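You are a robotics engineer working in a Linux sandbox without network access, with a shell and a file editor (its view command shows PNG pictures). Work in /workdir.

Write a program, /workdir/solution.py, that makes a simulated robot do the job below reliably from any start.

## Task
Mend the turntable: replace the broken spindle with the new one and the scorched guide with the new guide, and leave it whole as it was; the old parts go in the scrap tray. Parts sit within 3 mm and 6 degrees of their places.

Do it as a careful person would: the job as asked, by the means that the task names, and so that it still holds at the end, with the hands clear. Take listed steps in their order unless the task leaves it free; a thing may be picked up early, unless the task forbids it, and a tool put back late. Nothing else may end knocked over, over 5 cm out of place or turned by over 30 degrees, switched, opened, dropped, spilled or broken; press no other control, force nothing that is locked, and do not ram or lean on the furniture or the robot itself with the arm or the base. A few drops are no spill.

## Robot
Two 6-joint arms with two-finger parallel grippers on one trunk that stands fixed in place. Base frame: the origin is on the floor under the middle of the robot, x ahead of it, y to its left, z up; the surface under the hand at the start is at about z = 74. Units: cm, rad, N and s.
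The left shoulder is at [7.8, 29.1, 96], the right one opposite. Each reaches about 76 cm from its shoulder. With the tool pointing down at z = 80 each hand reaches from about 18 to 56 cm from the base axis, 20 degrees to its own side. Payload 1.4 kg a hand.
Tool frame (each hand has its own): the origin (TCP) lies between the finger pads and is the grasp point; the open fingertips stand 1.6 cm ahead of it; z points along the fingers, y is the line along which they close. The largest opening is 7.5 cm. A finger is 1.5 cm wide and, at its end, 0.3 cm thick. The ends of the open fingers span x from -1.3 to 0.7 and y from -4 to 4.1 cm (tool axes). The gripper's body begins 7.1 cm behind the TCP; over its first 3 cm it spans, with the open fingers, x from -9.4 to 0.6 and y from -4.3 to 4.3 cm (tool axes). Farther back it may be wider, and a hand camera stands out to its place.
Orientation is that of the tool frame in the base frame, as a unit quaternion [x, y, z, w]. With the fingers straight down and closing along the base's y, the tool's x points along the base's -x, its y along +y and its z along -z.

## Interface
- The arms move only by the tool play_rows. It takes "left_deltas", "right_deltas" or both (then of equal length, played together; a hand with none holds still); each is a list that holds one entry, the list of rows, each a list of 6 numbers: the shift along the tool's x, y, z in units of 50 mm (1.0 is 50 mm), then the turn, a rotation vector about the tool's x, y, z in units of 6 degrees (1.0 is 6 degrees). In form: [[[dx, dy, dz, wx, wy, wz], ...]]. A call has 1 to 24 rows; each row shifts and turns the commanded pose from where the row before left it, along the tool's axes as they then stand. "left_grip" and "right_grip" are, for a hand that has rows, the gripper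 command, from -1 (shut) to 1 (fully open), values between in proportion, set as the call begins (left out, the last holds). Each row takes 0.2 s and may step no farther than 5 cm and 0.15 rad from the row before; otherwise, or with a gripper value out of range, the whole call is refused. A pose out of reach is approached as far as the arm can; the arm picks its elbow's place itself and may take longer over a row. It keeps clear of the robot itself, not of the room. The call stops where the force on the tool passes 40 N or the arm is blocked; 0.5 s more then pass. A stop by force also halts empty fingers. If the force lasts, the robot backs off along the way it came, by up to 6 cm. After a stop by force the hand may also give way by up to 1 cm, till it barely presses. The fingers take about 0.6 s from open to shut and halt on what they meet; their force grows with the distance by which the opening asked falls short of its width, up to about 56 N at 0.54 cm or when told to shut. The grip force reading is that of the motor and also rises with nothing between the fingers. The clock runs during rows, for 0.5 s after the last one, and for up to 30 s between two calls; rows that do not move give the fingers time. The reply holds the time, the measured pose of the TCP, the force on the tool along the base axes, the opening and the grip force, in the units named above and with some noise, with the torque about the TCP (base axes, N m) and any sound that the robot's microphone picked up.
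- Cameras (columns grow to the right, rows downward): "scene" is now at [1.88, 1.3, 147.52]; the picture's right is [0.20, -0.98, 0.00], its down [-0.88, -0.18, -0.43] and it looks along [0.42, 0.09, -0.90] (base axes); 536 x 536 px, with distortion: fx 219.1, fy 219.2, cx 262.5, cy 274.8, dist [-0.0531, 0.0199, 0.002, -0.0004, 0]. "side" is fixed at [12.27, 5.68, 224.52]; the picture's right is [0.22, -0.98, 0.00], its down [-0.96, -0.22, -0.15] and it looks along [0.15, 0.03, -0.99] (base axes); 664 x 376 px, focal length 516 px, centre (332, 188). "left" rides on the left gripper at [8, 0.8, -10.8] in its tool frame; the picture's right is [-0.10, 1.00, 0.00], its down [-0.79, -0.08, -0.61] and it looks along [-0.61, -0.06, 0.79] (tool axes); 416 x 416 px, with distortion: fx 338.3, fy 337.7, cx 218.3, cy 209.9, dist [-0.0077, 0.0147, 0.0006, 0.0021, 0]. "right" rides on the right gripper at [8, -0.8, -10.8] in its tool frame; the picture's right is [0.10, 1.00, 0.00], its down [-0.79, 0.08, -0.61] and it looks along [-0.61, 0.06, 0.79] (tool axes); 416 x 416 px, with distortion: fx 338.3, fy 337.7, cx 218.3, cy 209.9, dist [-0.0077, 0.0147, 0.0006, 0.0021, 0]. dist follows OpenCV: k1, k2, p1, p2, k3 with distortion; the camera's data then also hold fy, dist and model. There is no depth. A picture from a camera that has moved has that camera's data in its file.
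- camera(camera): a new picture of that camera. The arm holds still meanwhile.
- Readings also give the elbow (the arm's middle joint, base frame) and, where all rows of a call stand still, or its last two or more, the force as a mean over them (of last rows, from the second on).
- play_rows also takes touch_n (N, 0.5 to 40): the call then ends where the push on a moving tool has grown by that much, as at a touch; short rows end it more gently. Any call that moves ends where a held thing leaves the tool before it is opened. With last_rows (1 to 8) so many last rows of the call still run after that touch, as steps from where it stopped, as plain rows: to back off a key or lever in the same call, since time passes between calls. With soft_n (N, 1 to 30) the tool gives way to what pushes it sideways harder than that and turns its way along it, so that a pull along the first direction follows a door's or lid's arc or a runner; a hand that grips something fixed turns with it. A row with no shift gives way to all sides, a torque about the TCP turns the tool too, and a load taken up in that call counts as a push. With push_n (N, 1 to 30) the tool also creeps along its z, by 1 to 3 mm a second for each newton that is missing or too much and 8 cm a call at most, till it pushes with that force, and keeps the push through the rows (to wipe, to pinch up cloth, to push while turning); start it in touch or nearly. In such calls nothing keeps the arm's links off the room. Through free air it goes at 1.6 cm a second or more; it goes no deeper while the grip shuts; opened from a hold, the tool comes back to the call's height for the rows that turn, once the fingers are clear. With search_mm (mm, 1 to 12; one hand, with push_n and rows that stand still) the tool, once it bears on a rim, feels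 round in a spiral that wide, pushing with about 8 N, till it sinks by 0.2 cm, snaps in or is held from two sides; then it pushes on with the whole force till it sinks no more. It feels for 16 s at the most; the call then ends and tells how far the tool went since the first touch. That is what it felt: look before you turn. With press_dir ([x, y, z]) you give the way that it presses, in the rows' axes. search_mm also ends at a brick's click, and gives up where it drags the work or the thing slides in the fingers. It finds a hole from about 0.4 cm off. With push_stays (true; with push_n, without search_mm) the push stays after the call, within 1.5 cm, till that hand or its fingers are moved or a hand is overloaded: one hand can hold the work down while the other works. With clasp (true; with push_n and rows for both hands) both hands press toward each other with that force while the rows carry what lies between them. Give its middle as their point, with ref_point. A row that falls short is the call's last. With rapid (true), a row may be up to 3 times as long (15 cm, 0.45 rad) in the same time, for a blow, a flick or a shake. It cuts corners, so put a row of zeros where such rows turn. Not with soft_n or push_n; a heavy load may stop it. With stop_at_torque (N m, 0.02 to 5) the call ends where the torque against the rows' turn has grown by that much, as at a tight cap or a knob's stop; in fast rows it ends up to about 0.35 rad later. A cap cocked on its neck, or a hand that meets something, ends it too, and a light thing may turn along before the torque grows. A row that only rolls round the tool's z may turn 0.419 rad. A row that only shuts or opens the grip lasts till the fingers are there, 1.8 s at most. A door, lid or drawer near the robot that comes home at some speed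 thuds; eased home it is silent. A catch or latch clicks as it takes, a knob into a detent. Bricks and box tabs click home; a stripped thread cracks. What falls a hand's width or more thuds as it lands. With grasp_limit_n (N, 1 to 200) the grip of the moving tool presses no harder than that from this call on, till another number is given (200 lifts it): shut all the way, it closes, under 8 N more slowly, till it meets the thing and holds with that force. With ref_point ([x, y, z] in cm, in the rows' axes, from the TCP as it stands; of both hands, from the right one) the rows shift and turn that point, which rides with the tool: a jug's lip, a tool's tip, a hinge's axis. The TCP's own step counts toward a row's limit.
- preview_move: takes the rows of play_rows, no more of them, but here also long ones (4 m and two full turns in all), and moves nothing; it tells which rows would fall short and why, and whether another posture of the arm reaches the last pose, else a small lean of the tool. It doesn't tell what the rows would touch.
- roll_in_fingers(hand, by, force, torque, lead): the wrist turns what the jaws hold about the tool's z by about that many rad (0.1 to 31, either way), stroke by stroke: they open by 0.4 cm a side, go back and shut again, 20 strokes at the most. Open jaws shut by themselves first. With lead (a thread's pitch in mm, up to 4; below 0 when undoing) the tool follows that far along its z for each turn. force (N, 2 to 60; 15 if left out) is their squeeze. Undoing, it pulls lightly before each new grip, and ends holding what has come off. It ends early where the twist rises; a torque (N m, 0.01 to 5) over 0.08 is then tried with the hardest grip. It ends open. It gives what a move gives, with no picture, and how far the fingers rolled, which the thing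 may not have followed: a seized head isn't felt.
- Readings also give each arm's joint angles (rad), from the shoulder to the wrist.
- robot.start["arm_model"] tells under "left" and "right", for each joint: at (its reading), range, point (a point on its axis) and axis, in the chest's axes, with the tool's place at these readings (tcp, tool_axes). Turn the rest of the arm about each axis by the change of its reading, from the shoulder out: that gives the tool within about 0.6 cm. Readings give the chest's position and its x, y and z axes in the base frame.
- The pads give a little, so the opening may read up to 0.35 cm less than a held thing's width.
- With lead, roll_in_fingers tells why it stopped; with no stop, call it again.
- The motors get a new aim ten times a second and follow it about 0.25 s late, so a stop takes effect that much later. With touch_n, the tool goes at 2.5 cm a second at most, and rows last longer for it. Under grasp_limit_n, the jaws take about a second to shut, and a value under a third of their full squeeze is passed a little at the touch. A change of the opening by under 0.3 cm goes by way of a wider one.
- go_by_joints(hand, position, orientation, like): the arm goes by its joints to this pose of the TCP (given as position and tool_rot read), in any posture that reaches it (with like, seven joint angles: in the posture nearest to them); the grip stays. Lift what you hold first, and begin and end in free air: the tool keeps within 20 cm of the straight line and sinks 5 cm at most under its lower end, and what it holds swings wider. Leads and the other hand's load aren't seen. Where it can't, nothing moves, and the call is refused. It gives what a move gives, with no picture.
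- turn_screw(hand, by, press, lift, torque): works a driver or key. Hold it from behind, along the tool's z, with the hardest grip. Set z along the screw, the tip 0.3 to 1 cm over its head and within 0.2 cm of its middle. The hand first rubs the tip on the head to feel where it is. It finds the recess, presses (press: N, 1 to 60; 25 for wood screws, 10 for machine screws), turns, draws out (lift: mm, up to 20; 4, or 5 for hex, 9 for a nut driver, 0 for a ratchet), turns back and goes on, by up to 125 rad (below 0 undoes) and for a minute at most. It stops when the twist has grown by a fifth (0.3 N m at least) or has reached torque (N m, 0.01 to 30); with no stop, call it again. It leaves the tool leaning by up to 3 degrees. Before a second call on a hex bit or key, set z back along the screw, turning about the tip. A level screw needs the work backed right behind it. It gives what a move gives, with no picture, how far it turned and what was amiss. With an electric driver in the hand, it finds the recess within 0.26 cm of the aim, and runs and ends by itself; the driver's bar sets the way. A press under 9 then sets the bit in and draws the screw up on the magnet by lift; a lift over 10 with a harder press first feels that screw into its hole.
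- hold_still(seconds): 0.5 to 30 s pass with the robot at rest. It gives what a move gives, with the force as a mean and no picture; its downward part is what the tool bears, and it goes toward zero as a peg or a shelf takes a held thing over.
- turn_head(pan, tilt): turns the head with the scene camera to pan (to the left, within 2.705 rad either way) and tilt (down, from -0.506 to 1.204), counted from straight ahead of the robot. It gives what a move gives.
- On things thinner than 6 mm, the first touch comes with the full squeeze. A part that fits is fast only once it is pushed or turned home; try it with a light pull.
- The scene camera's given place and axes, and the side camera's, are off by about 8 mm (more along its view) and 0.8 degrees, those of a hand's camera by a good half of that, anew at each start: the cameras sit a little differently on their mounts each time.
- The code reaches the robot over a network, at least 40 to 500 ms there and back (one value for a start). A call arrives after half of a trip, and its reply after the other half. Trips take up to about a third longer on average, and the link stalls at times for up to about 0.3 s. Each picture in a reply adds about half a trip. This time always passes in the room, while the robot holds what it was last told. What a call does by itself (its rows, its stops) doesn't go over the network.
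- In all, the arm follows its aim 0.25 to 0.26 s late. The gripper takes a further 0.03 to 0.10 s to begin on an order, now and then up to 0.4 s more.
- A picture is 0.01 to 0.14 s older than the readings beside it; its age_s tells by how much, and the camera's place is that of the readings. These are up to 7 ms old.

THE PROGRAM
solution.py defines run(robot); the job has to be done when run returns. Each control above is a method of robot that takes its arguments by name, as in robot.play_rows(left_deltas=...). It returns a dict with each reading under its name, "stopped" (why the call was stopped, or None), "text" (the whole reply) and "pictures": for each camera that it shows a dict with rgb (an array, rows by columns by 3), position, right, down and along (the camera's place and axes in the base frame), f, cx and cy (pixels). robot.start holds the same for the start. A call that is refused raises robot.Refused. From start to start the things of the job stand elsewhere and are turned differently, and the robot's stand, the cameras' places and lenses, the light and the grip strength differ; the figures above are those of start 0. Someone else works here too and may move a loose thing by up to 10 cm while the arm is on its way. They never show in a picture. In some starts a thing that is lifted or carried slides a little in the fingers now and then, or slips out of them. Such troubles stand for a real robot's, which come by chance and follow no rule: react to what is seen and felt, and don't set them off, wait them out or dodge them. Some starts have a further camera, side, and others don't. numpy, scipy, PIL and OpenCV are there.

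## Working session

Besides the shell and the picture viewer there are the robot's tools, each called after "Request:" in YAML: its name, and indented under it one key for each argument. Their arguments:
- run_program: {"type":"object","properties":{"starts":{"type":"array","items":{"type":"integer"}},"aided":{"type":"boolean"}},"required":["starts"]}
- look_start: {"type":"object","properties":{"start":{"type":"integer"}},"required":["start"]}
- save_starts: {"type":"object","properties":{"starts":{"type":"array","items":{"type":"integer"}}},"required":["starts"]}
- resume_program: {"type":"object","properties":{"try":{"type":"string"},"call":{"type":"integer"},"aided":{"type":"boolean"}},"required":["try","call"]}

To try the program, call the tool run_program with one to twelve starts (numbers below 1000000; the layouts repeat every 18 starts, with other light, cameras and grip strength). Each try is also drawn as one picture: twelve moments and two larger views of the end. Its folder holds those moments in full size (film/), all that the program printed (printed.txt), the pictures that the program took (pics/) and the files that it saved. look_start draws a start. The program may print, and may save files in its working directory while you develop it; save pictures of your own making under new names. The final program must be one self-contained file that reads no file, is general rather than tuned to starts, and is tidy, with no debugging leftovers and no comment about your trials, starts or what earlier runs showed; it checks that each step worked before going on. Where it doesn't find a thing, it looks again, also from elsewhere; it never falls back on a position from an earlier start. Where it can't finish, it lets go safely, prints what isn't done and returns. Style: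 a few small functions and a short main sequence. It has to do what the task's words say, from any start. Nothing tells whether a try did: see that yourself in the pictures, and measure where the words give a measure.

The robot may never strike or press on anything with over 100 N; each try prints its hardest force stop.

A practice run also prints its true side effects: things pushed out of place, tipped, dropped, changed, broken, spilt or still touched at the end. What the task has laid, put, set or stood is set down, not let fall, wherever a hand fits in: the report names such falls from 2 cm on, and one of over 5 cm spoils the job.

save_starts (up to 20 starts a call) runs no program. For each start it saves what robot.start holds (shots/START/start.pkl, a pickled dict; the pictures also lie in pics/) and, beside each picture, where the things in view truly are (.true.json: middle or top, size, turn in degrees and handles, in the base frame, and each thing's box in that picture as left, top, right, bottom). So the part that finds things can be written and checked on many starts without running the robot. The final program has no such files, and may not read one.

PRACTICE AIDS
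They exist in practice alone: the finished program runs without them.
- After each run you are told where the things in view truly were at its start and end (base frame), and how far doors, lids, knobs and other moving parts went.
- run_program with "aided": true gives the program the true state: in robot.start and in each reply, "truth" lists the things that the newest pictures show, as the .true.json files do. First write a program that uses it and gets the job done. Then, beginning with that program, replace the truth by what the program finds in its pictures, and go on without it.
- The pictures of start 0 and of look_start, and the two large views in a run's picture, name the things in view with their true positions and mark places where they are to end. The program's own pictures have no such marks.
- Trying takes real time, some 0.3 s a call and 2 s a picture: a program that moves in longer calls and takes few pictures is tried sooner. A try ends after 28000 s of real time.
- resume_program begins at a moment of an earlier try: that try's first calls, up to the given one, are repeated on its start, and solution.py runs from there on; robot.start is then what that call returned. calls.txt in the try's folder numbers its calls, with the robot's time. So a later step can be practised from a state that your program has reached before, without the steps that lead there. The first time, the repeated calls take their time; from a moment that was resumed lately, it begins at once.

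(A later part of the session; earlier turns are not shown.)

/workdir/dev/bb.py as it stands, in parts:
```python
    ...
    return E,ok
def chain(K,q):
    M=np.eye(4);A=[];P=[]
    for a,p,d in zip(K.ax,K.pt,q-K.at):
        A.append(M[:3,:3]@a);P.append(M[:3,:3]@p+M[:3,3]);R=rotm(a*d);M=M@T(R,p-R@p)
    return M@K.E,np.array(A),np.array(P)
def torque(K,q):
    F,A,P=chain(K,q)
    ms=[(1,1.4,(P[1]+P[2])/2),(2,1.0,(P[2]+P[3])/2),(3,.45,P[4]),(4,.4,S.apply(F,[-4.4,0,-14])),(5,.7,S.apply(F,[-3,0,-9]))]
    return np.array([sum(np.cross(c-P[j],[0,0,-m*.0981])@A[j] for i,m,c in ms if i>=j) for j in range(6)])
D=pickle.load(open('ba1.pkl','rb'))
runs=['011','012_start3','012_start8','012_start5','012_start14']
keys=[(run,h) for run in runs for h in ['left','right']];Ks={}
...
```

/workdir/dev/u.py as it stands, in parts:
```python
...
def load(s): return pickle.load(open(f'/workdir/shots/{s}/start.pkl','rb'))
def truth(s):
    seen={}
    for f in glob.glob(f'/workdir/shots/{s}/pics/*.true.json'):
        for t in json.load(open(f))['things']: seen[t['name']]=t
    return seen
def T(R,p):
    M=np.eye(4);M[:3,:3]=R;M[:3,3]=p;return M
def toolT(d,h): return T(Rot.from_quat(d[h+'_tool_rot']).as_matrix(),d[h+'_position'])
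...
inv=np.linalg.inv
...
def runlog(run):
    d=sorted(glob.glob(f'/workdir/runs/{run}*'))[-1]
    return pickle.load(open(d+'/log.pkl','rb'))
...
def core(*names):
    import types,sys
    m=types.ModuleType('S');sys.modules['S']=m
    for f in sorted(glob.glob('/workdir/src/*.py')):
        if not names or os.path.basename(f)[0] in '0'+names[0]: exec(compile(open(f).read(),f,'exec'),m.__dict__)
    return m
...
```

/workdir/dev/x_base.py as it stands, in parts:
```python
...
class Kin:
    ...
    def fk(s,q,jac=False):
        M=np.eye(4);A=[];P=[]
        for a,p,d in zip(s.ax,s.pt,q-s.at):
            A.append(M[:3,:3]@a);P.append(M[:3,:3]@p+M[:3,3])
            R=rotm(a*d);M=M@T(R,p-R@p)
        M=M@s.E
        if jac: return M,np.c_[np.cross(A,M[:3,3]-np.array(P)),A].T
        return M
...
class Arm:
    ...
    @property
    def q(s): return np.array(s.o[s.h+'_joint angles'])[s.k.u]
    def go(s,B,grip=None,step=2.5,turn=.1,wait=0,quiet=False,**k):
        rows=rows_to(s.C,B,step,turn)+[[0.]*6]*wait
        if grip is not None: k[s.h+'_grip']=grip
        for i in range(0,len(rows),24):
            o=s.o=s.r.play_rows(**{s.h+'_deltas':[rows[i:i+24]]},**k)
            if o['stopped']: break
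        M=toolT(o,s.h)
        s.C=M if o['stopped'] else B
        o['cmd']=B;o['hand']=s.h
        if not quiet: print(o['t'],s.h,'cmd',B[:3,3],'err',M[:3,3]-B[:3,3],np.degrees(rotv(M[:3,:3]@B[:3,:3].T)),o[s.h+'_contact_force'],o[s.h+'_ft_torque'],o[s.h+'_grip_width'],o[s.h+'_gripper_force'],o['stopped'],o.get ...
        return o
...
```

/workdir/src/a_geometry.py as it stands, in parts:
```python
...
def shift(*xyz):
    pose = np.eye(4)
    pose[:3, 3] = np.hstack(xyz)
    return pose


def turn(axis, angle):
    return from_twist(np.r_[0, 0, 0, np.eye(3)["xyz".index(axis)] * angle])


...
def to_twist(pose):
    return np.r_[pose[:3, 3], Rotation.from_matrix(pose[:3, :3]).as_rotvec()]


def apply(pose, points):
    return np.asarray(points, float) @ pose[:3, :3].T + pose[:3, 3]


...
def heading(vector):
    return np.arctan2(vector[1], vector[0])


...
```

View /workdir/v/a.png

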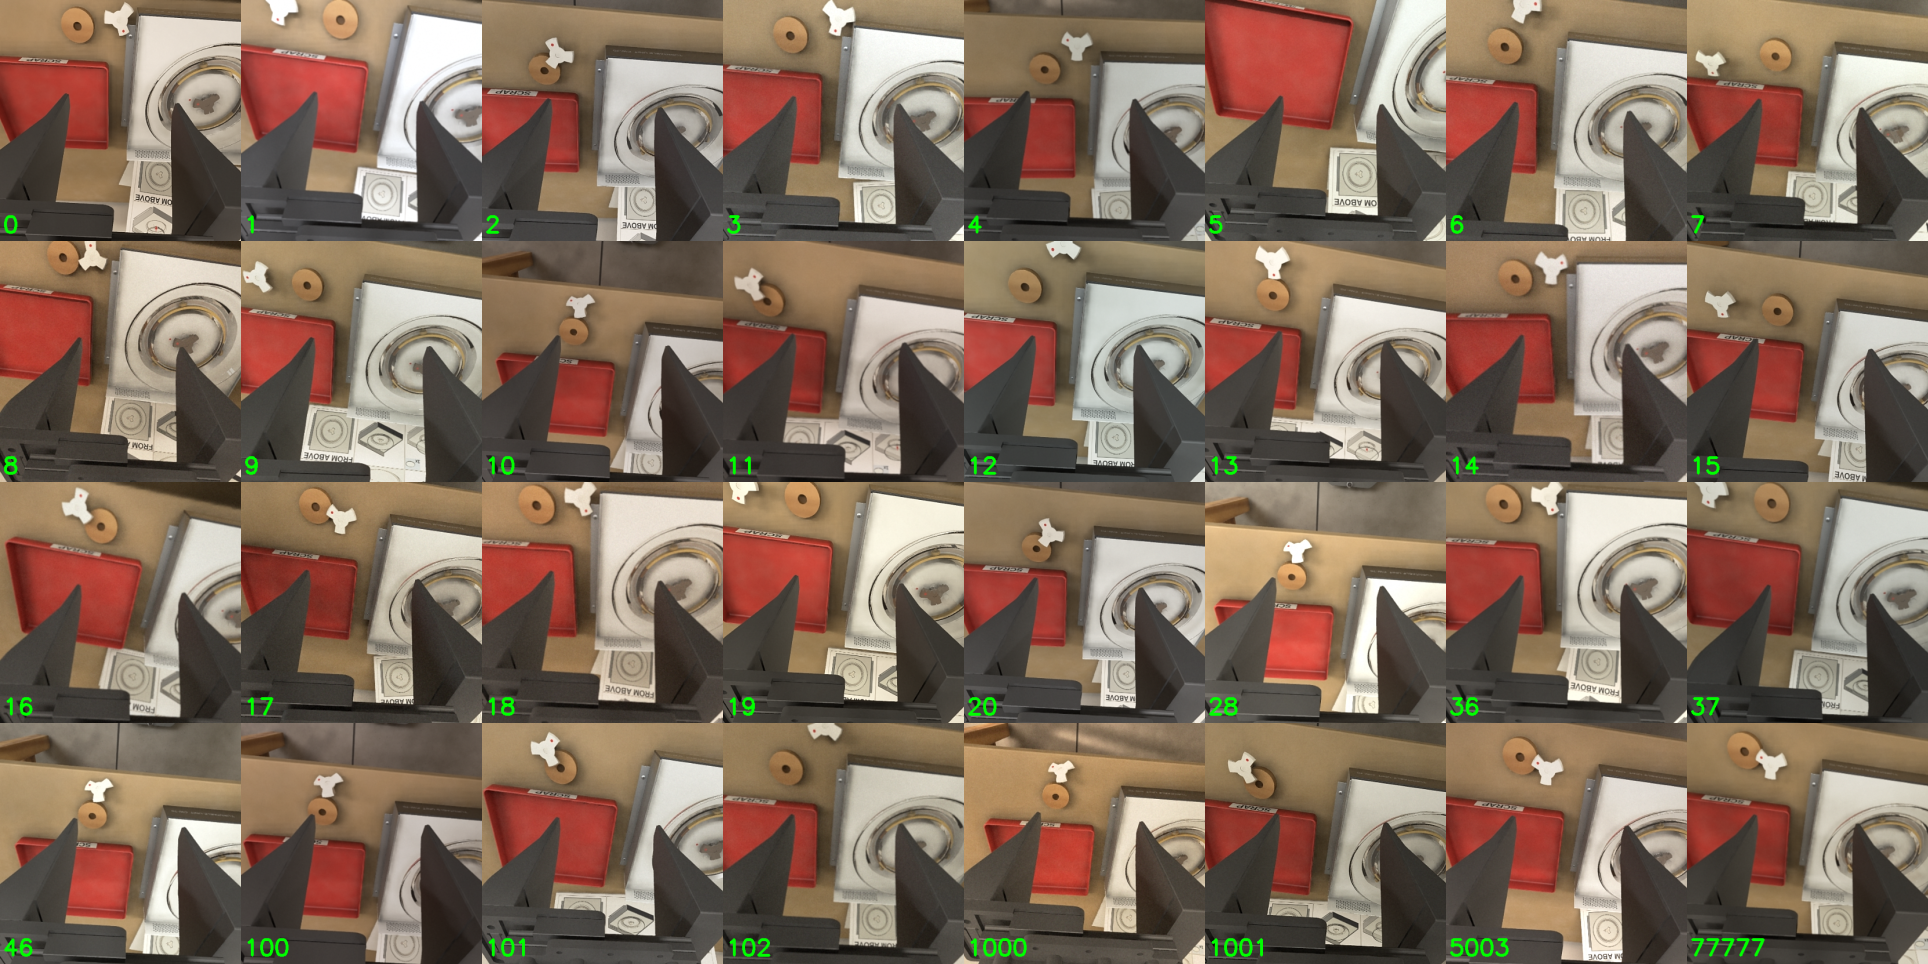

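```bash
cd /workdir/dev; cat > t.py <<'E'
from u import *
from x_base import Kin,rotm
exec(open('bb.py').read().split('def chain')[1].split('D=pickle')[0].join(['def chain','']).replace('S.apply(F,','(lambda v:F[:3,:3]@v+F[:3,3])('))
D=pickle.load(open('ba1.pkl','rb'))
for run in ['011','012_start3','012_start8','012_start5','012_start14']:
  st=runlog(run)[0][2]
  for h in ['left','right']:
    K=Kin(st,h);R=[r for r in D if (r['run'],r['h'])==(run,h)];X=[];Y=[];TT=[];Q=[];CR=[]
    for r in R:
        o=r['o'];q=np.array(o[h+'_joint angles'])[K.u];F,J=K.fk(q,True)
        X.append(q-r['qc']);Y.append(J.T@np.r_[np.array(o.get(h+'_mean force',o[h+'_contact_force']))/100,o[h+'_ft_torque']]);TT.append(torque(K,q));Q.append(q);CR.append(r['q']-q)
    X,Y,TT,Q,CR=map(np.array,(X,Y,TT,Q,CR))
    k=[np.polyfit(X[:,j],Y[:,j],1) for j in range(6)]
    print(run,h,'K',np.array(k)[:,0].round(1),'t0',np.array(k)[:,1].round(2),'sd mrad',np.array([1000*np.std(Y[:,j]-np.polyval(k[j],X[:,j]))/k[j][0] for j in range(6)]).round(1))
    print('    +',np.array([np.percentile(X[:,j],85) for j in range(6)]).round(3)*1000,'-',np.array([np.percentile(X[:,j],15) for j in range(6)]).round(3)*1000,'creep',np.array([np.polyfit(X[:,j],CR[:,j],1)[0] for j in range(6)]).round(2))
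E
python t.py
```

```text
011 left K [ 23.7 -15.6  77.8 -25.7  -0.1  -0.5] t0 [ 0.04  0.01 -0.28 -0.15  0.01 -0.04] sd mrad [   13.7   -25.5     8.2   -33.2 -1000.   -291.8]
    + [ 5. 16. 20. 12. 13. 11.] - [ -6. -22. -14. -14. -13. -14.] creep [-0.01  0.01  0.02 -0.03 -0.03 -0.04]
011 right K [ 46.4 -22.4  76.8 -65.7   3.6  -0. ] t0 [ 0.1   0.32  0.12  0.26 -0.    0.01] sd mrad [    9.5   -15.5    12.4   -12.2    37.7 -3626.4]
    + [ 7. 25. 20. 17. 17. 14.] - [ -6. -20. -18. -14. -17. -16.] creep [-0.04 -0.02 -0.05 -0.07 -0.02 -0.02]
012_start3 left K [ 23.2  -8.9  78.7 -34.    1.1   0.9] t0 [ 0.04  0.1  -0.26 -0.05  0.01 -0.02] sd mrad [ 14.3 -53.6   6.3 -18.6  84.4 103.3]
    + [ 7. 17. 19. 13. 15. 13.] - [ -7. -14. -12. -14. -14. -12.] creep [ 0.06 -0.02 -0.03 -0.08 -0.06 -0.21]
012_start3 right K [  7.4 -21.6  77.8 -57.8   2.3   2.6] t0 [ 0.06  0.3   0.17  0.29 -0.02 -0.01] sd mrad [ 72.2 -17.6  10.3 -11.9  58.9  71. ]
    + [ 4. 22. 19. 17. 11. 14.] - [ -7. -17. -17. -14. -18. -16.] creep [-0.05  0.   -0.02 -0.04 -0.08 -0.14]
012_start8 left K [ 19.1 -15.3  88.3 -43.5   2.9  -0.5] t0 [0.   0.14 0.14 0.15 0.02 0.02] sd mrad [  26.5  -30.6    7.9  -17.8   44.3 -313.8]
    + [ 7. 19. 16. 15. 15. 17.] - [ -5. -19. -16. -14. -15. -12.] creep [ 0.02  0.01  0.03  0.01 -0.05 -0.08]
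012_start8 right K [ 23.4 -13.5  66.1 -40.2   1.7   1.7] t0 [-0.05 -0.03 -0.45 -0.15  0.02  0.  ] sd mrad [ 16.1 -25.3   8.3 -13.3  79.7  77.9]
    + [ 5. 15. 24. 10. 12.  7.] - [ -5. -18. -10. -17. -15. -19.] creep [ 0.   -0.01 -0.02 -0.05 -0.04 -0.1 ]
012_start5 left K [ 44.4 -18.9  91.5 -51.1   1.5   0.3] t0 [ 0.14  0.12  0.03  0.26  0.03 -0.02] sd mrad [  9.7 -18.5   4.4 -15.   75.4 449.8]
    + [ 3. 22. 17. 15. 15. 14.] - [ -8. -18. -16.  -9. -18. -16.] creep [ 0.06 -0.02 -0.01 -0.06 -0.03 -0.09]
012_start5 right K [ 38.6 -15.6  84.3 -46.8  -2.2   1.8] t0 [0.05 0.12 0.41 0.23 0.02 0.  ] sd mrad [  9.4 -24.1   5.9 -12.5 -55.6  68.8]
    + [ 6. 19. 10. 18. 13. 12.] - [ -8.  -9. -19.  -7. -14. -13.] creep [ 0.01 -0.03 -0.02 -0.05 -0.02 -0.15]
012_start14 left K [ 34.2 -18.8  79.3 -43.5   2.3   5.2] t0 [-0.05  0.16 -0.04  0.11  0.02 -0.01] sd mrad [ 15.2 -19.1   7.9 -16.9  64.4  31.3]
    + [ 6. 20. 21. 16. 18. 14.] - [ -6. -17. -15. -16. -14. -15.] creep [ 0.04 -0.01 -0.03 -0.04 -0.02 -0.11]
012_start14 right K [  8.1 -20.4  87.5 -39.2   2.3   2.9] t0 [ 0.06  0.14  0.1   0.05  0.02 -0.  ] sd mrad [ 50.5 -22.6   8.9 -23.2  44.8  59.5]
    + [ 5. 23. 16. 17. 12. 15.] - [ -5. -15. -18. -15. -15. -12.] creep [-0.12 -0.01  0.   -0.03 -0.08 -0.1 ]
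```

```bash
cd /workdir; cat > src/d_kinematics.py <<'E'

# ---------------------------------------------------------------- arm kinematics

SHOULDERS = {"left": np.array([6.0, 30.0, 96.0]), "right": np.array([6.0, -30.0, 96.0])}
JOINT_AXES = "zyyyxz"
LINKS = np.array([[2, 0, 0], [0, 0, 26.4], [-6, 0, 24.5], [0, 0, 7.4], [0, 0, 0], [4.4, 0, 16.63]])
LINK_WEIGHTS = np.array([0.0, 14.0, 10.0, 6.0, 3.0, 7.0])
JOINT_RANGES = np.array([[-2.5, -1.53, 0.6, -1.535, -1.53, -2.055], [2.5, 2.05, 3.05, 1.535, 1.53, 2.055]])


def joint_frames(angles):
    """The frames of the six joints and of the tool, seen from the shoulder."""
    frames = [np.eye(4)]
    for axis, angle, link in zip(JOINT_AXES, angles, LINKS):
        frames[-1] = frames[-1] @ turn(axis, angle)
        frames.append(frames[-1] @ shift(link))
    return np.array(frames)


def joint_angles(tool):
    """Joint angles for a tool pose seen from the shoulder; past its reach the arm comes out stretched."""
    wrist = apply(tool, -LINKS[5])
    swing = heading(wrist)
    x, y, z = (turn("z", -swing) @ tool)[:3, :3].T
    pitch = np.arctan2(z[0], z[2]) % (2 * np.pi)
    up = np.array([-np.cos(pitch), 0, np.sin(pitch)])
    out = norm(wrist[:2]) - LINKS[0, 0] - LINKS[3, 2] * np.sin(pitch)
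    high = wrist[2] - LINKS[3, 2] * np.cos(pitch)
    upper, lower, span = norm(LINKS[1]), norm(LINKS[2]), np.hypot(out, high)
    cosines = np.array([upper ** 2 + span ** 2 - lower ** 2, span ** 2 - upper ** 2 - lower ** 2])
    lift, bend = np.arccos(np.clip(cosines / (2 * upper * np.array([span, lower])), -1, 1))
    shoulder, elbow = np.arctan2(out, high) - lift, bend - np.arctan2(LINKS[2, 0], LINKS[2, 2])
    return np.array([swing, shoulder, elbow, pitch - shoulder - elbow, -np.arcsin(np.clip(z[1], -1, 1)),
                     np.arctan2(y @ up, -x @ up)])


def joint_room(angles):
    return min((angles - JOINT_RANGES[0]).min(), (JOINT_RANGES[1] - angles).min())


def joint_twists(frames):
    """The twist that each joint gives, as columns, in the frame in which the frames are given."""
    axes = frames[np.arange(6), :3, ["xyz".index(axis) for axis in JOINT_AXES]]
    return np.c_[np.cross(frames[:6, :3, 3], axes), axes].T


def weight_torques(frames, point, weight):
    """Joint torques (N m) from a weight (N) at a point."""
    return joint_twists(frames).T @ np.r_[-UP, np.cross(point, -UP)] * weight / 100


def own_torques(frames):
    middles = (frames[:-1, :3, 3] + frames[1:, :3, 3]) / 2
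    return sum(weight_torques(frames, middles[i], LINK_WEIGHTS[i]) * (np.arange(6) <= i) for i in range(6))
E
cd dev; cat > t.py <<'E'
from u import *
S=core('abcd')
L=runlog('008')
for i,(n,k,o) in enumerate(L):
    if n=='play_rows' and o.get('hand')=='left':
        sh=inv(S.shift(S.SHOULDERS['left']));q=S.joint_angles(sh@toolT(o,'left'));qc=S.joint_angles(sh@o['cmd']);fr=S.joint_frames(q)
        t=[t for m,kk,oo in L[i:i+3] for t in oo.get('truth',[]) if t['name']=='glass platter']
        if t and i>40: print(i,abs(fr[-1]-sh@toolT(o,'left')).max().round(4),((q-qc)*1000).round(0),S.weight_torques(fr,S.apply(sh,t[0]['centre']),7).round(2),t[0]['centre'],t[0]['tilt'],o['left_contact_force'])
print(q,o['left_joint angles'] if 'left_joint angles' in o else '')
E
python t.py
```

```text
41 0.0 [ -17. -281.  530. -513.   33.  -54.] [ 0.    3.02  1.86  0.39  0.25 -0.08] [37.5, 62.6, 75.2] 0 [3.0, 4.4, -1.0]
[0.721 0.677 1.712 0.488 0.033 0.858] 
```

```bash
cd /workdir/dev; sed -i 's/if t and i>40/if t/' t.py; python t.py; sed -i "s/'008'/'007'/" t.py; python t.py
```

```text
1 0.0 [  9.  12.  -6.   2. -54.  43.] [ 0.    1.95  1.14 -0.53 -1.6   0.18] [37.4, 9.0, 92.5] 4 [-1.9, 0.4, -7.3]
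2 0.0 [ -1.  -8. -11. -13. -63.  33.] [ 0.    2.13  1.24 -0.47 -1.59  0.2 ] [44.7, 21.6, 93.0] 5 [-4.9, -2.5, -5.5]
4 0.0 [  0.   2.  -3.  -6. -68.  43.] [ 0.    2.24  1.25 -0.46 -1.58  0.19] [46.5, 35.8, 92.5] 4 [-4.2, -4.5, -4.9]
6 0.0 [ -4.   5.  16.  -8. -74.  28.] [ 0.    2.38  1.32 -0.39 -1.58  0.17] [43.7, 49.7, 91.9] 3 [-2.6, -7.0, -5.5]
8 0.0 [  1.  11.  34. -11. -78.  30.] [ 0.    2.5   1.4  -0.31 -1.58  0.15] [36.1, 62.0, 91.1] 4 [-0.8, -6.7, -5.5]
10 0.0 [ -1.   8.  11. -20. -79.  11.] [ 0.    2.56  1.3  -0.25 -1.58  0.16] [36.4, 62.7, 83.7] 3 [-0.6, -0.1, -2.4]
12 0.0 [ -8.   5.  24. -33. -78.   3.] [ 0.    2.55  1.2  -0.24 -1.58  0.16] [36.6, 62.4, 79.7] 3 [-1.3, 0.3, -2.8]
14 0.0 [-11.   1.  21. -32. -78.  -1.] [ 0.    2.56  1.15 -0.23 -1.59  0.16] [36.8, 62.4, 77.9] 3 [-0.4, 0.6, -2.8]
16 0.0 [-10.  -2.  25. -32. -80.  -4.] [ 0.    2.55  1.12 -0.23 -1.59  0.16] [36.8, 62.3, 76.9] 3 [-1.3, 0.0, -2.6]
18 0.0 [-13.   2.  23. -39. -78.  -6.] [ 0.    2.55  1.09 -0.23 -1.59  0.16] [36.9, 62.3, 75.9] 3 [0.2, -0.2, -2.4]
20 0.0 [-13. -17.  24. -22. -76. -13.] [ 0.    2.56  1.09 -0.22 -1.59  0.16] [36.9, 62.4, 75.7] 3 [-2.0, 1.2, -0.2]
22 0.0 [-13. -31.  29. -20. -46. -23.] [ 0.    2.57  1.09 -0.21 -1.62  0.16] [37.4, 62.4, 76.0] 5 [-3.0, -1.4, 4.5]
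24 0.0 [ -4. -44.  30.  -0. -22. -34.] [ 0.    2.57  1.07 -0.22 -1.64  0.16] [37.3, 62.6, 76.3] 7 [-3.8, -2.8, 8.0]
26 0.0 [ -3. -43.  29.  -0.  29. -39.] [ 0.    2.57  1.07 -0.21 -1.65  0.17] [37.5, 62.6, 75.2] 0 [-5.7, -2.9, 6.9]
28 0.0 [-19.   8.  51. -54.  39. -43.] [ 0.    2.44  0.95 -0.37 -1.83  0.11] [37.5, 62.6, 75.2] 0 [0.5, -0.4, -0.6]
30 0.0 [-19.  23.  50. -39.  54. -31.] [ 0.    2.44  1.06 -0.39 -1.83  0.08] [37.5, 62.6, 75.2] 0 [0.7, 0.0, -2.3]
31 0.0 [ 1. -5. -3. 11. 65.  7.] [ 0.    3.03  1.89  0.13 -0.02 -0.01] [37.5, 62.6, 75.2] 0 [-3.4, -3.2, -1.1]
33 0.0 [ -4. -15. -20.  41.  60.  -5.] [ 0.    3.03  1.5  -0.23  0.01  0.01] [37.5, 62.6, 75.2] 0 [-5.7, -5.3, 0.3]
35 0.0 [  -3. -181.  181. -297.   65.   -0.] [ 0.    3.03  1.24 -0.53  0.01  0.03] [37.5, 62.6, 75.2] 0 [0.9, 1.9, 0.4]
37 0.0 [ -14. -159.  417. -516.   39.  -41.] [ 0.    3.03  2.31  1.12  0.02 -0.05] [37.5, 62.6, 75.2] 0 [2.7, 3.2, -2.8]
39 0.0 [  -9. -323.  571. -548.   61.  -12.] [ 0.    3.03  1.92  0.44 -0.18  0.04] [37.5, 62.6, 75.2] 0 [-3.7, -5.6, 1.3]
41 0.0 [ -17. -281.  530. -513.   33.  -54.] [ 0.    3.02  1.86  0.39  0.25 -0.08] [37.5, 62.6, 75.2] 0 [3.0, 4.4, -1.0]
[0.721 0.677 1.712 0.488 0.033 0.858] 
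1 0.0 [ -5.   5.   2.  -0. -68.   8.] [ 0.    2.15  1.34 -0.27 -1.32  0.09] [37.5, 9.2, 82.9] 15 [-1.2, -1.0, -7.4]
4 0.0 [ -5.  10.  -3.   2. -94.  10.] [ 0.    2.11  1.3  -0.32 -1.36  0.1 ] [37.5, 9.5, 84.0] 13 [1.1, -0.6, -7.3]
7 0.0 [  -2.   10.   -3.    0. -101.   14.] [ 0.    2.07  1.26 -0.36 -1.43  0.11] [37.5, 9.4, 85.5] 10 [-1.1, -0.7, -7.9]
10 0.0 [  -4.    8.    2.  -10. -106.   11.] [ 0.    2.04  1.23 -0.4  -1.49  0.13] [37.5, 9.2, 87.0] 6 [0.0, -1.7, -7.9]
13 0.0 [  -4.    2.   -7.   -8. -108.   18.] [ 0.    2.    1.19 -0.46 -1.54  0.16] [37.5, 9.2, 89.0] 2 [-2.6, -1.5, -7.2]
16 0.0 [  -2.   -7.    5.  -18. -113.   19.] [ 0.    1.95  1.13 -0.52 -1.58  0.18] [37.2, 9.2, 90.6] 2 [-1.8, -0.4, -7.3]
19 0.0 [  -4.  -19.    5.  -22. -117.   18.] [ 0.    1.91  1.1  -0.57 -1.62  0.2 ] [37.1, 9.1, 92.5] 5 [-3.9, -0.9, -5.8]
[0.08  0.457 1.696 1.127 0.796 0.184] 
```

```bash
cd /workdir; cat > dev/rec.py <<'E'

import pickle, time
np.set_printoptions(precision=2, suppress=True, linewidth=190)
class Rec:
    def __init__(s,r):
        s._r=r;s.log=[('start',{},r.start)];s.start=r.start;s.Refused=r.Refused;s.last=r.start;s.truth={};s.note(r.start)
    def note(s,o): s.truth.update({t['name']:t for t in o.get('truth',[])})
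    def __getattr__(s,n):
        def f(**k):
            o=getattr(s._r,n)(**k);s.log.append((n,k,o));s.last=o;s.note(o);return o
        return f
    def save(s): pickle.dump(s.log,open('log.pkl','wb'))
    def tr(s,*names):
        for t in s.last.get('truth',[]):
            if t['name'] in names: print('    TRUE',t['name'],t['centre'],'yaw',t['yaw'],'tilt',t['tilt'],t['foot_top_z'])
def run(robot):
    r=Rec(robot)
    try: main(r)
    finally: r.save()
E
cat > dev/y1.py <<'E'
BAND=np.array([6,19,16,14.5,15,14])*1e-3
def reading(o,h):
    P=shift(o[h+'_position']-SHOULDERS[h]);P[:3,:3]=Rotation.from_quat(o[h+'_tool_rot']).as_matrix();return joint_angles(P)
class A:
    def __init__(s,r,h): s.r=r;s.h=h;s.q=reading(r.start,h);s.c=s.q.copy();s.b=BAND.copy();s.bias=np.zeros(6)
    def play(s,qs):
        rows=[]
        for q in qs:
            t=to_twist(inv(joint_frames(s.c)[-1])@joint_frames(q)[-1]);rows.append(list(map(float,np.r_[t[:3]/5,t[3:]/rad(6)])));s.c=q
        for i in range(0,len(rows),24): o=s.r.play_rows(**{s.h+'_deltas':[rows[i:i+24]]});assert not o['stopped'],o['text']
        s.q=reading(o,s.h)
    def rep(s,tag,g,q0):
        e=to_twist(joint_frames(s.q)[-1]@inv(joint_frames(g)[-1]));p=joint_frames(s.q)[-1][:3,3]-joint_frames(g)[-1][:3,3]
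        print(tag,'dq',((g-q0)*1e3).round(0),'err',((s.q-g)*1e3).round(0),'pos',p,'deg %.2f'%np.degrees(norm(e[3:])))
    def ff(s,g):
        q0=s.q;d=g-q0;sg=np.sign(d)*(abs(d)>.001);n=int(np.ceil(abs(d).max()/.05))
        s.play([q0+d*(i+1)/n+s.bias+sg*s.b for i in range(n)]+[g+s.bias+sg*s.b]*3+[g+s.bias])
        e=(g-s.q)*(sg!=0);s.bias+=e*.4;s.b+=sg*e*.4;s.rep('ff',g,q0)
    def dith(s,g):
        q0=s.q;d=g-q0;n=int(np.ceil(abs(d).max()/.05));pat=np.array([1,1,-1,1,1,1])
        s.play([q0+d*(i+1)/n+s.bias for i in range(n)]+[g+s.bias+pat*BAND*a*(-1)**k for k,a in enumerate(np.linspace(1.6,.6,10)) for _ in range(2)]+[g+s.bias])
        s.bias+=(g-s.q)*.7;s.rep('di',g,q0)
def main(r):
    rng=np.random.default_rng(1);a=A(r,'right')
    for rad_,lean in [(40,0),(56,28)]:
        P=turn('z',-.1)@shift(rad_,0,-10)@turn('y',-rad(lean))@FINGERS_DOWN
        for f in (a.ff,a.dith):
            t=time.time()
            for sc in [0,1,0,.3,0,.1,.1,1,.3,.1,0]:
                if sc: P=shift(rng.normal(size=3)*sc*.6)@P
                f(joint_angles(P))
            print(time.time()-t,a.b*1e3,a.bias*1e3)
E
cat src/[0a-d]*.py dev/rec.py dev/y1.py > solution.py
```

```text
(no output)
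```

Request:
run_program:
  starts: [3]

```text
start 3: the program ran to its end; ended at 166 s after 44 calls; force stops 0; side effects: none; picture: runs/013_start3/film.png
truly, at the start (base frame, cm): new guide middle [42.5, 36.9, 74.7], turned -68.0 degrees; glass platter middle [43.0, 3.0, 81.1], turned -90.0 degrees; new spindle middle [28.1, -14.2, 75.4], turned -11.0 degrees; scorched guide middle [43.0, 3.0, 79.2], turned -40.0 degrees; scrap top [49.5, -29.0, 74.4], turned -90.0 degrees; drilled block middle [31.5, -22.0, 74.8], turned -90.0 degrees; scrap tray middle [49.5, -29.0, 75.5], turned -90.0 degrees; first new guide wheel middle [45.5, 29.4, 74.7], turned to -0.0 degrees (shut 0.0, open 360.0)
truly, at the end (base frame, cm): new guide middle [42.5, 36.9, 74.7], turned -68.0 degrees; glass platter middle [43.0, 3.0, 81.1], turned -90.0 degrees; new spindle middle [28.1, -14.2, 75.4], turned -11.0 degrees; scorched guide middle [43.0, 3.0, 79.2], turned -40.0 degrees; scrap top [49.5, -29.0, 74.4], turned -90.0 degrees; scrap tray middle [49.5, -29.0, 75.5], turned -90.0 degrees; drilled block middle [31.5, -22.0, 74.8], turned -90.0 degrees; first new guide wheel middle [45.5, 29.4, 74.7], turned to -0.0 degrees (shut 0.0, open 360.0)
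truly, parts that move: first new guide wheel turns from 0 (shut) to 360 (open) degrees: -0 at the start, -0 to -0 on the way, -0 at the end
 2.  0.] pos [-0.02  0.07 -0.06] deg 0.20
43.84533095359802 [ 7.43 25.73 18.76 12.05 12.06 11.13] [-3.17 -8.2   3.18 -1.95 -1.38 -1.15]
ff dq [ -25.  214. -317. -387.   -2.  -23.] err [ -2.   4. -22.   9.  -5.  -1.] pos [ 0.3  -0.03  0.43] deg 0.57
ff dq [ -9.  -3.  22. -10.   0.  -9.] err [-1.  3. -6.  2. -0.  0.] pos [ 0.06 -0.04  0.01] deg 0.07
ff dq [ 1. -3.  6. -2.  0. -0.] err [ 1.  1.  7. -5.  0. -1.] pos [-0.08  0.04 -0.27] deg 0.21
ff dq [-0. -0. -6.  3.  0.  1.] err [-1. -1. -6. 11. -0.  0.] pos [-0.09 -0.03  0.18] deg 0.21
ff dq [  1.   1.   6. -11.   0.  -0.] err [-0. -1.  7. -5.  0.  1.] pos [-0.05  0.   -0.15] deg 0.09
ff dq [  1.   2. -11.   7.   0.   0.] err [-1.  0. -4.  5. -0.  0.] pos [-0.02 -0.03  0.09] deg 0.09
ff dq [ 1. -3. 11. -9.  1.  0.] err [-1.  3. -6.  3. -1. -2.] pos [ 0.06 -0.07  0.03] deg 0.07
ff dq [-10.  32. -80.  49.  -4.  -8.] err [ -1. -10.  -1.  -4.   0.  -2.] pos [ 0.21 -0.08  0.61] deg 0.89
ff dq [-3. 12.  0.  4. -2. -2.] err [ 1. 12. -8.  8. -1.  2.] pos [-0.09  0.09 -0.43] deg 0.67
ff dq [ -1. -11.  10. -10.   1.  -2.] err [ 2. -9.  9. -7.  2. -1.] pos [0.04 0.1  0.27] deg 0.45
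ff dq [-2.  9. -9.  7. -2.  1.] err [ 1. -6.  3. -2.  0.  2.] pos [0.04 0.07 0.24] deg 0.30
17.241833448410034 [ 7.84 25.13  2.1   3.9   9.84  9.75] [-2.05 -6.83 10.28 -7.27  0.84 -1.58]
di dq [-1.  6. -3.  2. -0. -2.] err [ 1. -0. -3. -2.  2. -0.] pos [0.12 0.01 0.13] deg 0.32
di dq [ -0. -40.  89. -44.  -1.   1.] err [-0.  5.  2.  4.  3.  2.] pos [-0.2  -0.02 -0.38] deg 0.68
di dq [ 0. -5. -2. -4. -3. -2.] err [ -1.   2.  18. -11.  -2.  -3.] pos [-0.23  0.03 -0.63] deg 0.58
di dq [  3.   1. -12.   2.   4.   6.] err [-2. -2.  6. -1. -0.  1.] pos [-0.13 -0.09 -0.08] deg 0.25
di dq [ 2.  2. -6.  1.  0. -1.] err [ -1.  -2. -17.   8.   1.   0.] pos [ 0.25 -0.08  0.61] deg 0.64
di dq [ 2.  3. 17. -8. -0.  1.] err [ 0.  3. -9.  3.  2. -1.] pos [ 0.12 -0.02  0.12] deg 0.20
di dq [ 0. -6. 14. -6. -1.  2.] err [-1.  4.  7. -4. -4.  1.] pos [-0.14  0.03 -0.44] deg 0.49
di dq [ -2.  33. -42.   1.   3.  -3.] err [  0. -12.   0.  -2.   1.  -1.] pos [ 0.17 -0.01  0.64] deg 0.78
di dq [-2. 10. -3.  7. -2. -1.] err [ 0. -1.  5. -4. -0. -1.] pos [-0.01  0.01 -0.05] deg 0.07
di dq [-2.  3. -6.  3. -0. -1.] err [ 1. -7. 12. -7. -4.  1.] pos [-0.04  0.13  0.05] deg 0.29
di dq [ -1.   7. -12.   7.   4.  -1.] err [ 1.  2. -7.  6.  2. -1.] pos [0.02 0.02 0.08] deg 0.14
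42.072606325149536 [ 7.84 25.13  2.1   3.9   9.84  9.75] [-1.52 -1.11 -0.32 -0.14  1.32 -0.66]
```

```bash
cd /workdir; head -23 runs/013_start3/printed.txt
```

```text
ff dq [-645.  462. -166. -295.    9. -533.] err [ -2.   3. -10.   1.   6.  -6.] pos [ 0.22 -0.23  0.11] deg 0.54
ff dq [14.  2. -7. 11. -6. 18.] err [-0. -2. -4. 10. -2. -0.] pos [-0.11  0.03  0.21] deg 0.26
ff dq [  0.   2.   4. -10.   2.   0.] err [-1. -3.  1. -2. -0. -1.] pos [ 0.05 -0.03  0.08] deg 0.23
ff dq [ 4. -9. 16. -3.  0.  4.] err [-2. 10. -7.  4.  0.  2.] pos [-0.01 -0.07 -0.24] deg 0.51
ff dq [  2. -10.   7.  -4.  -0.  -2.] err [-0.  7.  1.  0.  0.  2.] pos [-0.1   0.01 -0.28] deg 0.47
ff dq [ 1. -8.  1. -0. -0. -1.] err [ 0. -6.  1. -1. -0. -2.] pos [ 0.06 -0.01  0.2 ] deg 0.36
ff dq [ 0.  6. -3.  3.  0.  2.] err [ 0.  3. -3.  5.  0.  2.] pos [-0.04  0.01 -0.01] deg 0.26
ff dq [ -3. -18.  42. -27.  -0.  -5.] err [ 2.  3.  3. -2.  0.  4.] pos [-0.07  0.09 -0.19] deg 0.26
ff dq [ -1.   2. -10.   4.  -0.  -3.] err [ 1. -1.  9. -2.  0. -1.] pos [-0.21  0.05 -0.15] deg 0.36
ff dq [-1. -1. -6.  1. -0.  1.] err [ 1. -1.  8. -3.  0.  1.] pos [-0.16  0.04 -0.14] deg 0.23
ff dq [-1.  1. -8.  3. -0. -1.] err [ 1. -1.  5. -6. -0. -1.] pos [ 0.    0.02 -0.07] deg 0.16
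19.5309317111969 [ 7.43 25.73 18.76 12.05 12.06 11.13] [ 0.41 -4.93 -1.47 -3.36 -1.47 -0.24]
di dq [-1.  1. -5.  6.  0.  1.] err [ 2. -0.  2. -4. -0.  2.] pos [ 0.04  0.1  -0.05] deg 0.11
di dq [ 15. -15.  -1.  18.   0.  15.] err [-1. 10. -5.  1.  0. -3.] pos [ 0.02 -0.06 -0.26] deg 0.36
di dq [  1. -10.   5.  -1.  -0.   3.] err [-1. -4. -4.  2. -0.  1.] pos [ 0.11 -0.02  0.23] deg 0.36
di dq [ -8. -15.  37. -16.   0. -10.] err [ 0. -5.  7. -8. -0.  0.] pos [0.04 0.02 0.01] deg 0.34
di dq [-0.  5. -7.  8.  0. -0.] err [-0.  0.  4.  2.  0. -2.] pos [-0.16  0.   -0.06] deg 0.36
di dq [ 0. -1. -2. -3. -0.  2.] err [ 1. -4. -5.  3. -0.  3.] pos [0.11 0.03 0.26] deg 0.36
di dq [-2. 10. -4.  0.  0. -4.] err [ 2.  3. -6.  1. -0. -2.] pos [0.13 0.06 0.02] deg 0.26
di dq [  9.  44. -90.  48.   0.  13.] err [-1. -0.  9. -6.  2. -1.] pos [-0.1  -0.07 -0.19] deg 0.16
di dq [-6. -3. -4.  5. -2. -6.] err [-1.  1. -9.  6. -2. -1.] pos [0.1  0.   0.17] deg 0.16
di dq [-1. -0.  9. -7.  2. -1.] err [ 0.  3.  1.  1. -2.  2.] pos [-0.06  0.07 -0.11] deg 0.28
di dq [-0. -3. -1. -1.  2. -2.] err [ 2.  2. -0.  0.  2.  0.] pos [-0.02  0.07 -0.06] deg 0.20
```

```bash
cd /workdir; python - <<'E'
s=open('dev/y1.py').read().split('def main')[0]+'''
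def main(r):
    a=A(r,'right');J=lambda:np.array(r.last['right_joint angles'])[[0,1,3,4,5,6]]-[0,0,0,0,np.pi/2,0]
    P=turn('z',-.1)@shift(50,0,-10)@turn('y',-rad(20))@FINGERS_DOWN;g=joint_angles(P);a.ff(g)
    for x in list(range(0,60,4))+list(range(60,-30,-4))+[-30]*3+[20,20,-20,20,-20,23,-20,26,-20,29,-20]:
        a.play([g+x*1e-3*np.array([1,1,-1,1,1,1])]);print(x,((J()-g)*1e3*np.array([1,1,-1,1,1,1])).round(0),end='|')
    print()
    for k in range(8):
        Q=shift(0.05*k,0,0)@P
        a.play([joint_angles(shift(0,0,z)@Q) for z in [1,2,3,3,3,2.5,2,1.5,1,.6,.3,0,0]]);print(k,joint_frames(a.q)[-1][:3,3]-Q[:3,3],((J()-joint_angles(Q))*1e3).round(0))
'''
open('dev/y2.py','w').write(s)
E
cat src/[0a-d]*.py dev/rec.py dev/y2.py > solution.py
```

```text
(no output)
```

Request:
run_program:
  starts: [3]
  aided: true

```text
start 3: the program ran to its end; ended at 93 s after 61 calls; force stops 0; side effects: none; picture: runs/014_start3/film.png
truly, at the start (base frame, cm): new guide middle [42.5, 36.9, 74.7], turned -68.0 degrees; glass platter middle [43.0, 3.0, 81.1], turned -90.0 degrees; new spindle middle [28.1, -14.2, 75.4], turned -11.0 degrees; scorched guide middle [43.0, 3.0, 79.2], turned -40.0 degrees; scrap top [49.5, -29.0, 74.4], turned -90.0 degrees; drilled block middle [31.5, -22.0, 74.8], turned -90.0 degrees; scrap tray middle [49.5, -29.0, 75.5], turned -90.0 degrees; first new guide wheel middle [45.5, 29.4, 74.7], turned to -0.0 degrees (shut 0.0, open 360.0)
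truly, at the end (base frame, cm): new guide middle [42.5, 36.9, 74.7], turned -68.0 degrees; glass platter middle [43.0, 3.0, 81.1], turned -90.0 degrees; new spindle middle [28.1, -14.2, 75.4], turned -11.0 degrees; scorched guide middle [43.0, 3.0, 79.2], turned -40.0 degrees; scrap top [49.5, -29.0, 74.4], turned -90.0 degrees; scrap tray middle [49.5, -29.0, 75.5], turned -90.0 degrees; drilled block middle [31.5, -22.0, 74.8], turned -90.0 degrees; first new guide wheel middle [45.5, 29.4, 74.7], turned to -0.0 degrees (shut 0.0, open 360.0)
truly, parts that move: first new guide wheel turns from 0 (shut) to 360 (open) degrees: -0 at the start, -0 to -0 on the way, -0 at the end
ff dq [-645.  529. -284. -593.    9. -533.] err [ -4.  13. -32.  21.   4.  -3.] pos [ 0.22 -0.28  0.2 ] deg 0.33
0 [-3. 11. 27. 19.  5. -2.]|4 [-1. 11. 24. 17.  5. -0.]|8 [ 2. 11. 24. 19.  7. -0.]|12 [ 2. 11. 24. 17.  7. -0.]|16 [ 9. 11. 24. 17.  7.  2.]|20 [13. 11. 24. 17.  9.  3.]|24 [14. 11. 22. 20. 10. 12.]|28 [23. 13. 24. 20. 21. 19.]|32 [27. 13. 22. 20. 26. 24.]|36 [28. 13. 24. 20. 28. 24.]|40 [34. 20. 29. 31. 31. 31.]|44 [35. 20. 29. 32. 33. 33.]|48 [41. 21. 31. 34. 38. 40.]|52 [46. 27. 34. 39. 42. 40.]|56 [49. 34. 39. 45. 47. 45.]|60 [51. 34. 41. 46. 49. 49.]|56 [51. 34. 41. 46. 49. 49.]|52 [51. 34. 45. 50. 49. 49.]|48 [48. 35. 48. 52. 47. 47.]|44 [48. 35. 48. 52. 47. 47.]|40 [46. 35. 46. 52. 47. 47.]|36 [44. 35. 46. 48. 45. 47.]|32 [41. 35. 45. 43. 40. 42.]|28 [37. 35. 45. 43. 38. 38.]|24 [35. 35. 43. 43. 38. 37.]|20 [27. 35. 32. 32. 29. 28.]|16 [27. 34. 32. 31. 28. 26.]|12 [20. 34. 25. 27. 21. 21.]|8 [16. 34. 25. 26. 17. 17.]|4 [14. 34. 24. 22. 14. 14.]|0 [ 7. 34. 17. 19. 10. 10.]|-4 [ 6. 25.  4.  8.  9.  7.]|-8 [ 4. 25.  3.  5.  7.  5.]|-12 [-6. 14. -6. -4. -2. -2.]|-16 [-8. 14.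 -8. -6. -5. -5.]|-20 [-10.  14.  -8.  -6.  -7.  -9.]|-24 [-13.   7. -13.  -8.  -9. -12.]|-28 [-20.   2. -18. -15. -19. -17.]|-30 [-20.   0. -18. -16. -23. -19.]|-30 [-22.   0. -18. -16. -23. -19.]|-30 [-22.   0. -18. -16. -23. -19.]|20 [ 18.   0. -10.  -2.   3.   7.]|20 [18.  0. -4.  3. 10.  9.]|-20 [-15.   0.  -3.  -1.  -7.  -7.]|20 [14.  0. -3.  3.  9.  3.]|-20 [-15.   0.  -4.  -4.  -5.  -7.]|23 [18.  0.  6.  8.  9.  7.]|-20 [-17.   0.  -8.   1.  -5.  -7.]|26 [ 21.   2. -11.  -4.  12.   9.]|-20 [-15.   0. -17.  -9.  -4.  -5.]|29 [28.  2. -8.  1. 17. 16.]|-20 [-15.   4. -10.  -6.  -4.  -5.]|
0 [-0.05 -0.22  0.14] [ -6.   2. -11.  15.  -7.  -9.]
1 [ 0.13 -0.2   0.46] [ -5.  -0. -20.  17.  -7.  -7.]
2 [ 0.07 -0.18  0.44] [ -5.  -2. -14.  15.  -7.  -7.]
3 [ 0.06 -0.16  0.47] [ -5.  -5. -12.  13.  -7.  -7.]
4 [ 0.12 -0.15  0.67] [ -5.  -7. -15.  12.  -7.  -7.]
5 [ 0.11 -0.15  0.73] [ -4.  -9. -12.  13.  -7.  -7.]
6 [ 0.22 -0.17  1.05] [ -6. -12. -21.  18.  -7.  -8.]
7 [ 0.3  -0.14  1.18] [ -4. -12. -21.  18.  -5.  -8.]
```

```bash
cd /workdir; head -2 runs/014_start3/printed.txt | tr '|' '\n' | head -14
```

```text
ff dq [-645.  529. -284. -593.    9. -533.] err [ -4.  13. -32.  21.   4.  -3.] pos [ 0.22 -0.28  0.2 ] deg 0.33
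0 [-3. 11. 27. 19.  5. -2.]
4 [-1. 11. 24. 17.  5. -0.]
8 [ 2. 11. 24. 19.  7. -0.]
12 [ 2. 11. 24. 17.  7. -0.]
16 [ 9. 11. 24. 17.  7.  2.]
20 [13. 11. 24. 17.  9.  3.]
24 [14. 11. 22. 20. 10. 12.]
28 [23. 13. 24. 20. 21. 19.]
32 [27. 13. 22. 20. 26. 24.]
36 [28. 13. 24. 20. 28. 24.]
40 [34. 20. 29. 31. 31. 31.]
44 [35. 20. 29. 32. 33. 33.]
48 [41. 21. 31. 34. 38. 40.]
```

```bash
cd /workdir; python - <<'E'
s=open('dev/y1.py').read().split('def main')[0]+'''
def main(r):
    a=A(r,'right')
    P=turn('z',-.1)@shift(50,0,-10)@turn('y',-rad(20))@FINGERS_DOWN;g=joint_angles(P);a.ff(g)
    for j,st,x0 in [(0,1,15),(1,1.5,50),(2,2,60),(4,2,30)]:
        out=[]
        for x in x0+st*np.arange(16):
            a.play([g+x*1e-3*np.eye(6)[j]]);out.append((a.q-g)*1e3)
        g=g+x*1e-3*np.eye(6)[j]
        print(j,st,x0);print(np.array(out).T.round(1)[sorted({j,1,2,3})])
    print(r.last['text'])
    print(r.preview_move(right_deltas=[[[0.01,0,0,0,0,0]]])['text'])
'''
open('dev/y2.py','w').write(s)
E
cat src/[0a-d]*.py dev/rec.py dev/y2.py > solution.py
```

```text
(no output)
```

Request:
run_program:
  starts: [3]
  aided: true

```text
start 3: the program ran to its end; ended at 79 s after 66 calls; force stops 0; side effects: none; picture: runs/015_start3/film.png
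truly, at the start (base frame, cm): new guide middle [42.5, 36.9, 74.7], turned -68.0 degrees; glass platter middle [43.0, 3.0, 81.1], turned -90.0 degrees; new spindle middle [28.1, -14.2, 75.4], turned -11.0 degrees; scorched guide middle [43.0, 3.0, 79.2], turned -40.0 degrees; scrap top [49.5, -29.0, 74.4], turned -90.0 degrees; drilled block middle [31.5, -22.0, 74.8], turned -90.0 degrees; scrap tray middle [49.5, -29.0, 75.5], turned -90.0 degrees; first new guide wheel middle [45.5, 29.4, 74.7], turned to -0.0 degrees (shut 0.0, open 360.0)
truly, at the end (base frame, cm): new guide middle [42.5, 36.9, 74.7], turned -68.0 degrees; glass platter middle [43.0, 3.0, 81.1], turned -90.0 degrees; new spindle middle [28.1, -14.2, 75.4], turned -11.0 degrees; scorched guide middle [43.0, 3.0, 79.2], turned -40.0 degrees; scrap top [49.5, -29.0, 74.4], turned -90.0 degrees; scrap tray middle [49.5, -29.0, 75.5], turned -90.0 degrees; drilled block middle [31.5, -22.0, 74.8], turned -90.0 degrees; first new guide wheel middle [45.5, 29.4, 74.7], turned to -0.0 degrees (shut 0.0, open 360.0)
truly, parts that move: first new guide wheel turns from 0 (shut) to 360 (open) degrees: -0 at the start, -0 to -0 on the way, -0 at the end
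ff dq [-645.  529. -284. -593.    9. -533.] err [ -3.  12. -29.  13.   6.  -2.] pos [ 0.35 -0.3   0.19] deg 0.43
0 1 15
[[  4.7   7.    8.1   9.1  11.5  13.9  14.3  14.9  15.3  19.3  19.7  19.9  20.2  21.9  22.3  22.5]
 [ 11.4  11.4  11.2  11.9  10.7  13.6  13.5  13.8  13.2  12.9  12.4  12.4  12.3  12.3  12.3  12.2]
 [-27.6 -27.3 -26.8 -28.1 -16.1 -15.7 -15.5 -16.4 -15.7 -15.1 -13.9 -13.8 -13.8 -14.2 -14.1 -14. ]
 [ 12.7  12.3  12.1  12.7  10.1  15.   14.9  15.6  15.5  15.2  14.5  14.4  14.4  14.9  14.8  14.8]]
1 1.5 50
[[25.2 29.8 30.9 31.  31.  34.2 34.  37.  37.5 37.1 37.3 38.  40.3 49.1 49.5 50. ]
 [-6.1 -8.6 -5.3 -3.1 -1.  -6.2 -4.9 -4.1 -0.5  0.6  1.1  5.5  1.4  1.8  1.1  0.5]
 [ 8.  10.2  5.8  3.5  1.5  5.4  4.4  4.4  0.4 -0.3 -1.  -1.8  2.   2.6  2.9  2.9]]
2 2 60
[[-15.7 -16.  -16.5 -16.3 -14.7 -14.5 -14.1 -14.8 -15.1 -14.6 -13.  -13.5 -14.1 -14.7 -15.1 -14.4]
 [ 35.2  40.1  51.1  57.3  55.5  55.5  62.7  68.   68.9  72.   69.9  72.   80.   82.3  83.1  85.4]
 [  6.    3.6   3.1   2.8   5.    4.8   5.2   4.6   3.9   4.5   7.    5.4   4.    2.3   1.9   2.9]]
4 2 30
[[-13.2 -13.5 -13.8 -13.8 -12.3 -12.5 -14.5 -12.7 -12.7 -12.9 -12.9 -13.  -13.4 -13.2 -13.6 -11.1]
 [ -6.2  -5.3  -4.3  -3.4  -6.1  -5.4  -1.6  -4.5  -4.5  -2.7  -2.7  -2.9  -2.1  -2.   -1.2  -5.5]
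 [  5.    4.2   3.3   2.4   5.4   4.8   1.    4.    4.    2.3   2.3   2.5   2.1   1.8   1.4   5. ]
 [ 14.6  18.9  23.   22.8  29.2  29.1  31.   33.1  33.1  36.9  36.9  41.2  41.2  41.2  43.2  45.4]]
t: 78.6
left_position: [25.58, 9.07, 102.15]
left_tool_rot: [0.005, 1.0, -0.004, -0.002]
left_contact_force: [-0.5, -0.1, -0.1]
left_ft_torque: [0.0, -0.02, -0.03]
left_grip_width: 7.5
left_gripper_force: 0.0
left_joint angles: [0.714, 0.187, 0.0, 1.457, 1.494, 1.562, 0.705]
left_elbow: [11.2, 25.48, 121.9]
right_position: [52.37, -34.04, 80.9]
right_tool_rot: [0.038, 0.994, -0.026, 0.098]
right_contact_force: [-3.5, 0.2, 0.2]
right_ft_torque: [0.05, -0.06, 0.01]
right_grip_width: 7.5
right_gripper_force: 0.1
right_joint angles: [-0.072, 0.866, 0.0, 1.258, 0.819, 1.616, 0.0]
right_elbow: [28.09, -31.61, 113.11]
right joints allow a turn about the tool's z of: [2.094, -2.094]
chest position: [-0.01, -0.0, 96.01]
chest axes: [[1.0, 0.0, 0.0], [0.0, 1.0, 0.0], [0.0, 0.0, 1.0]]
every row is in reach
```

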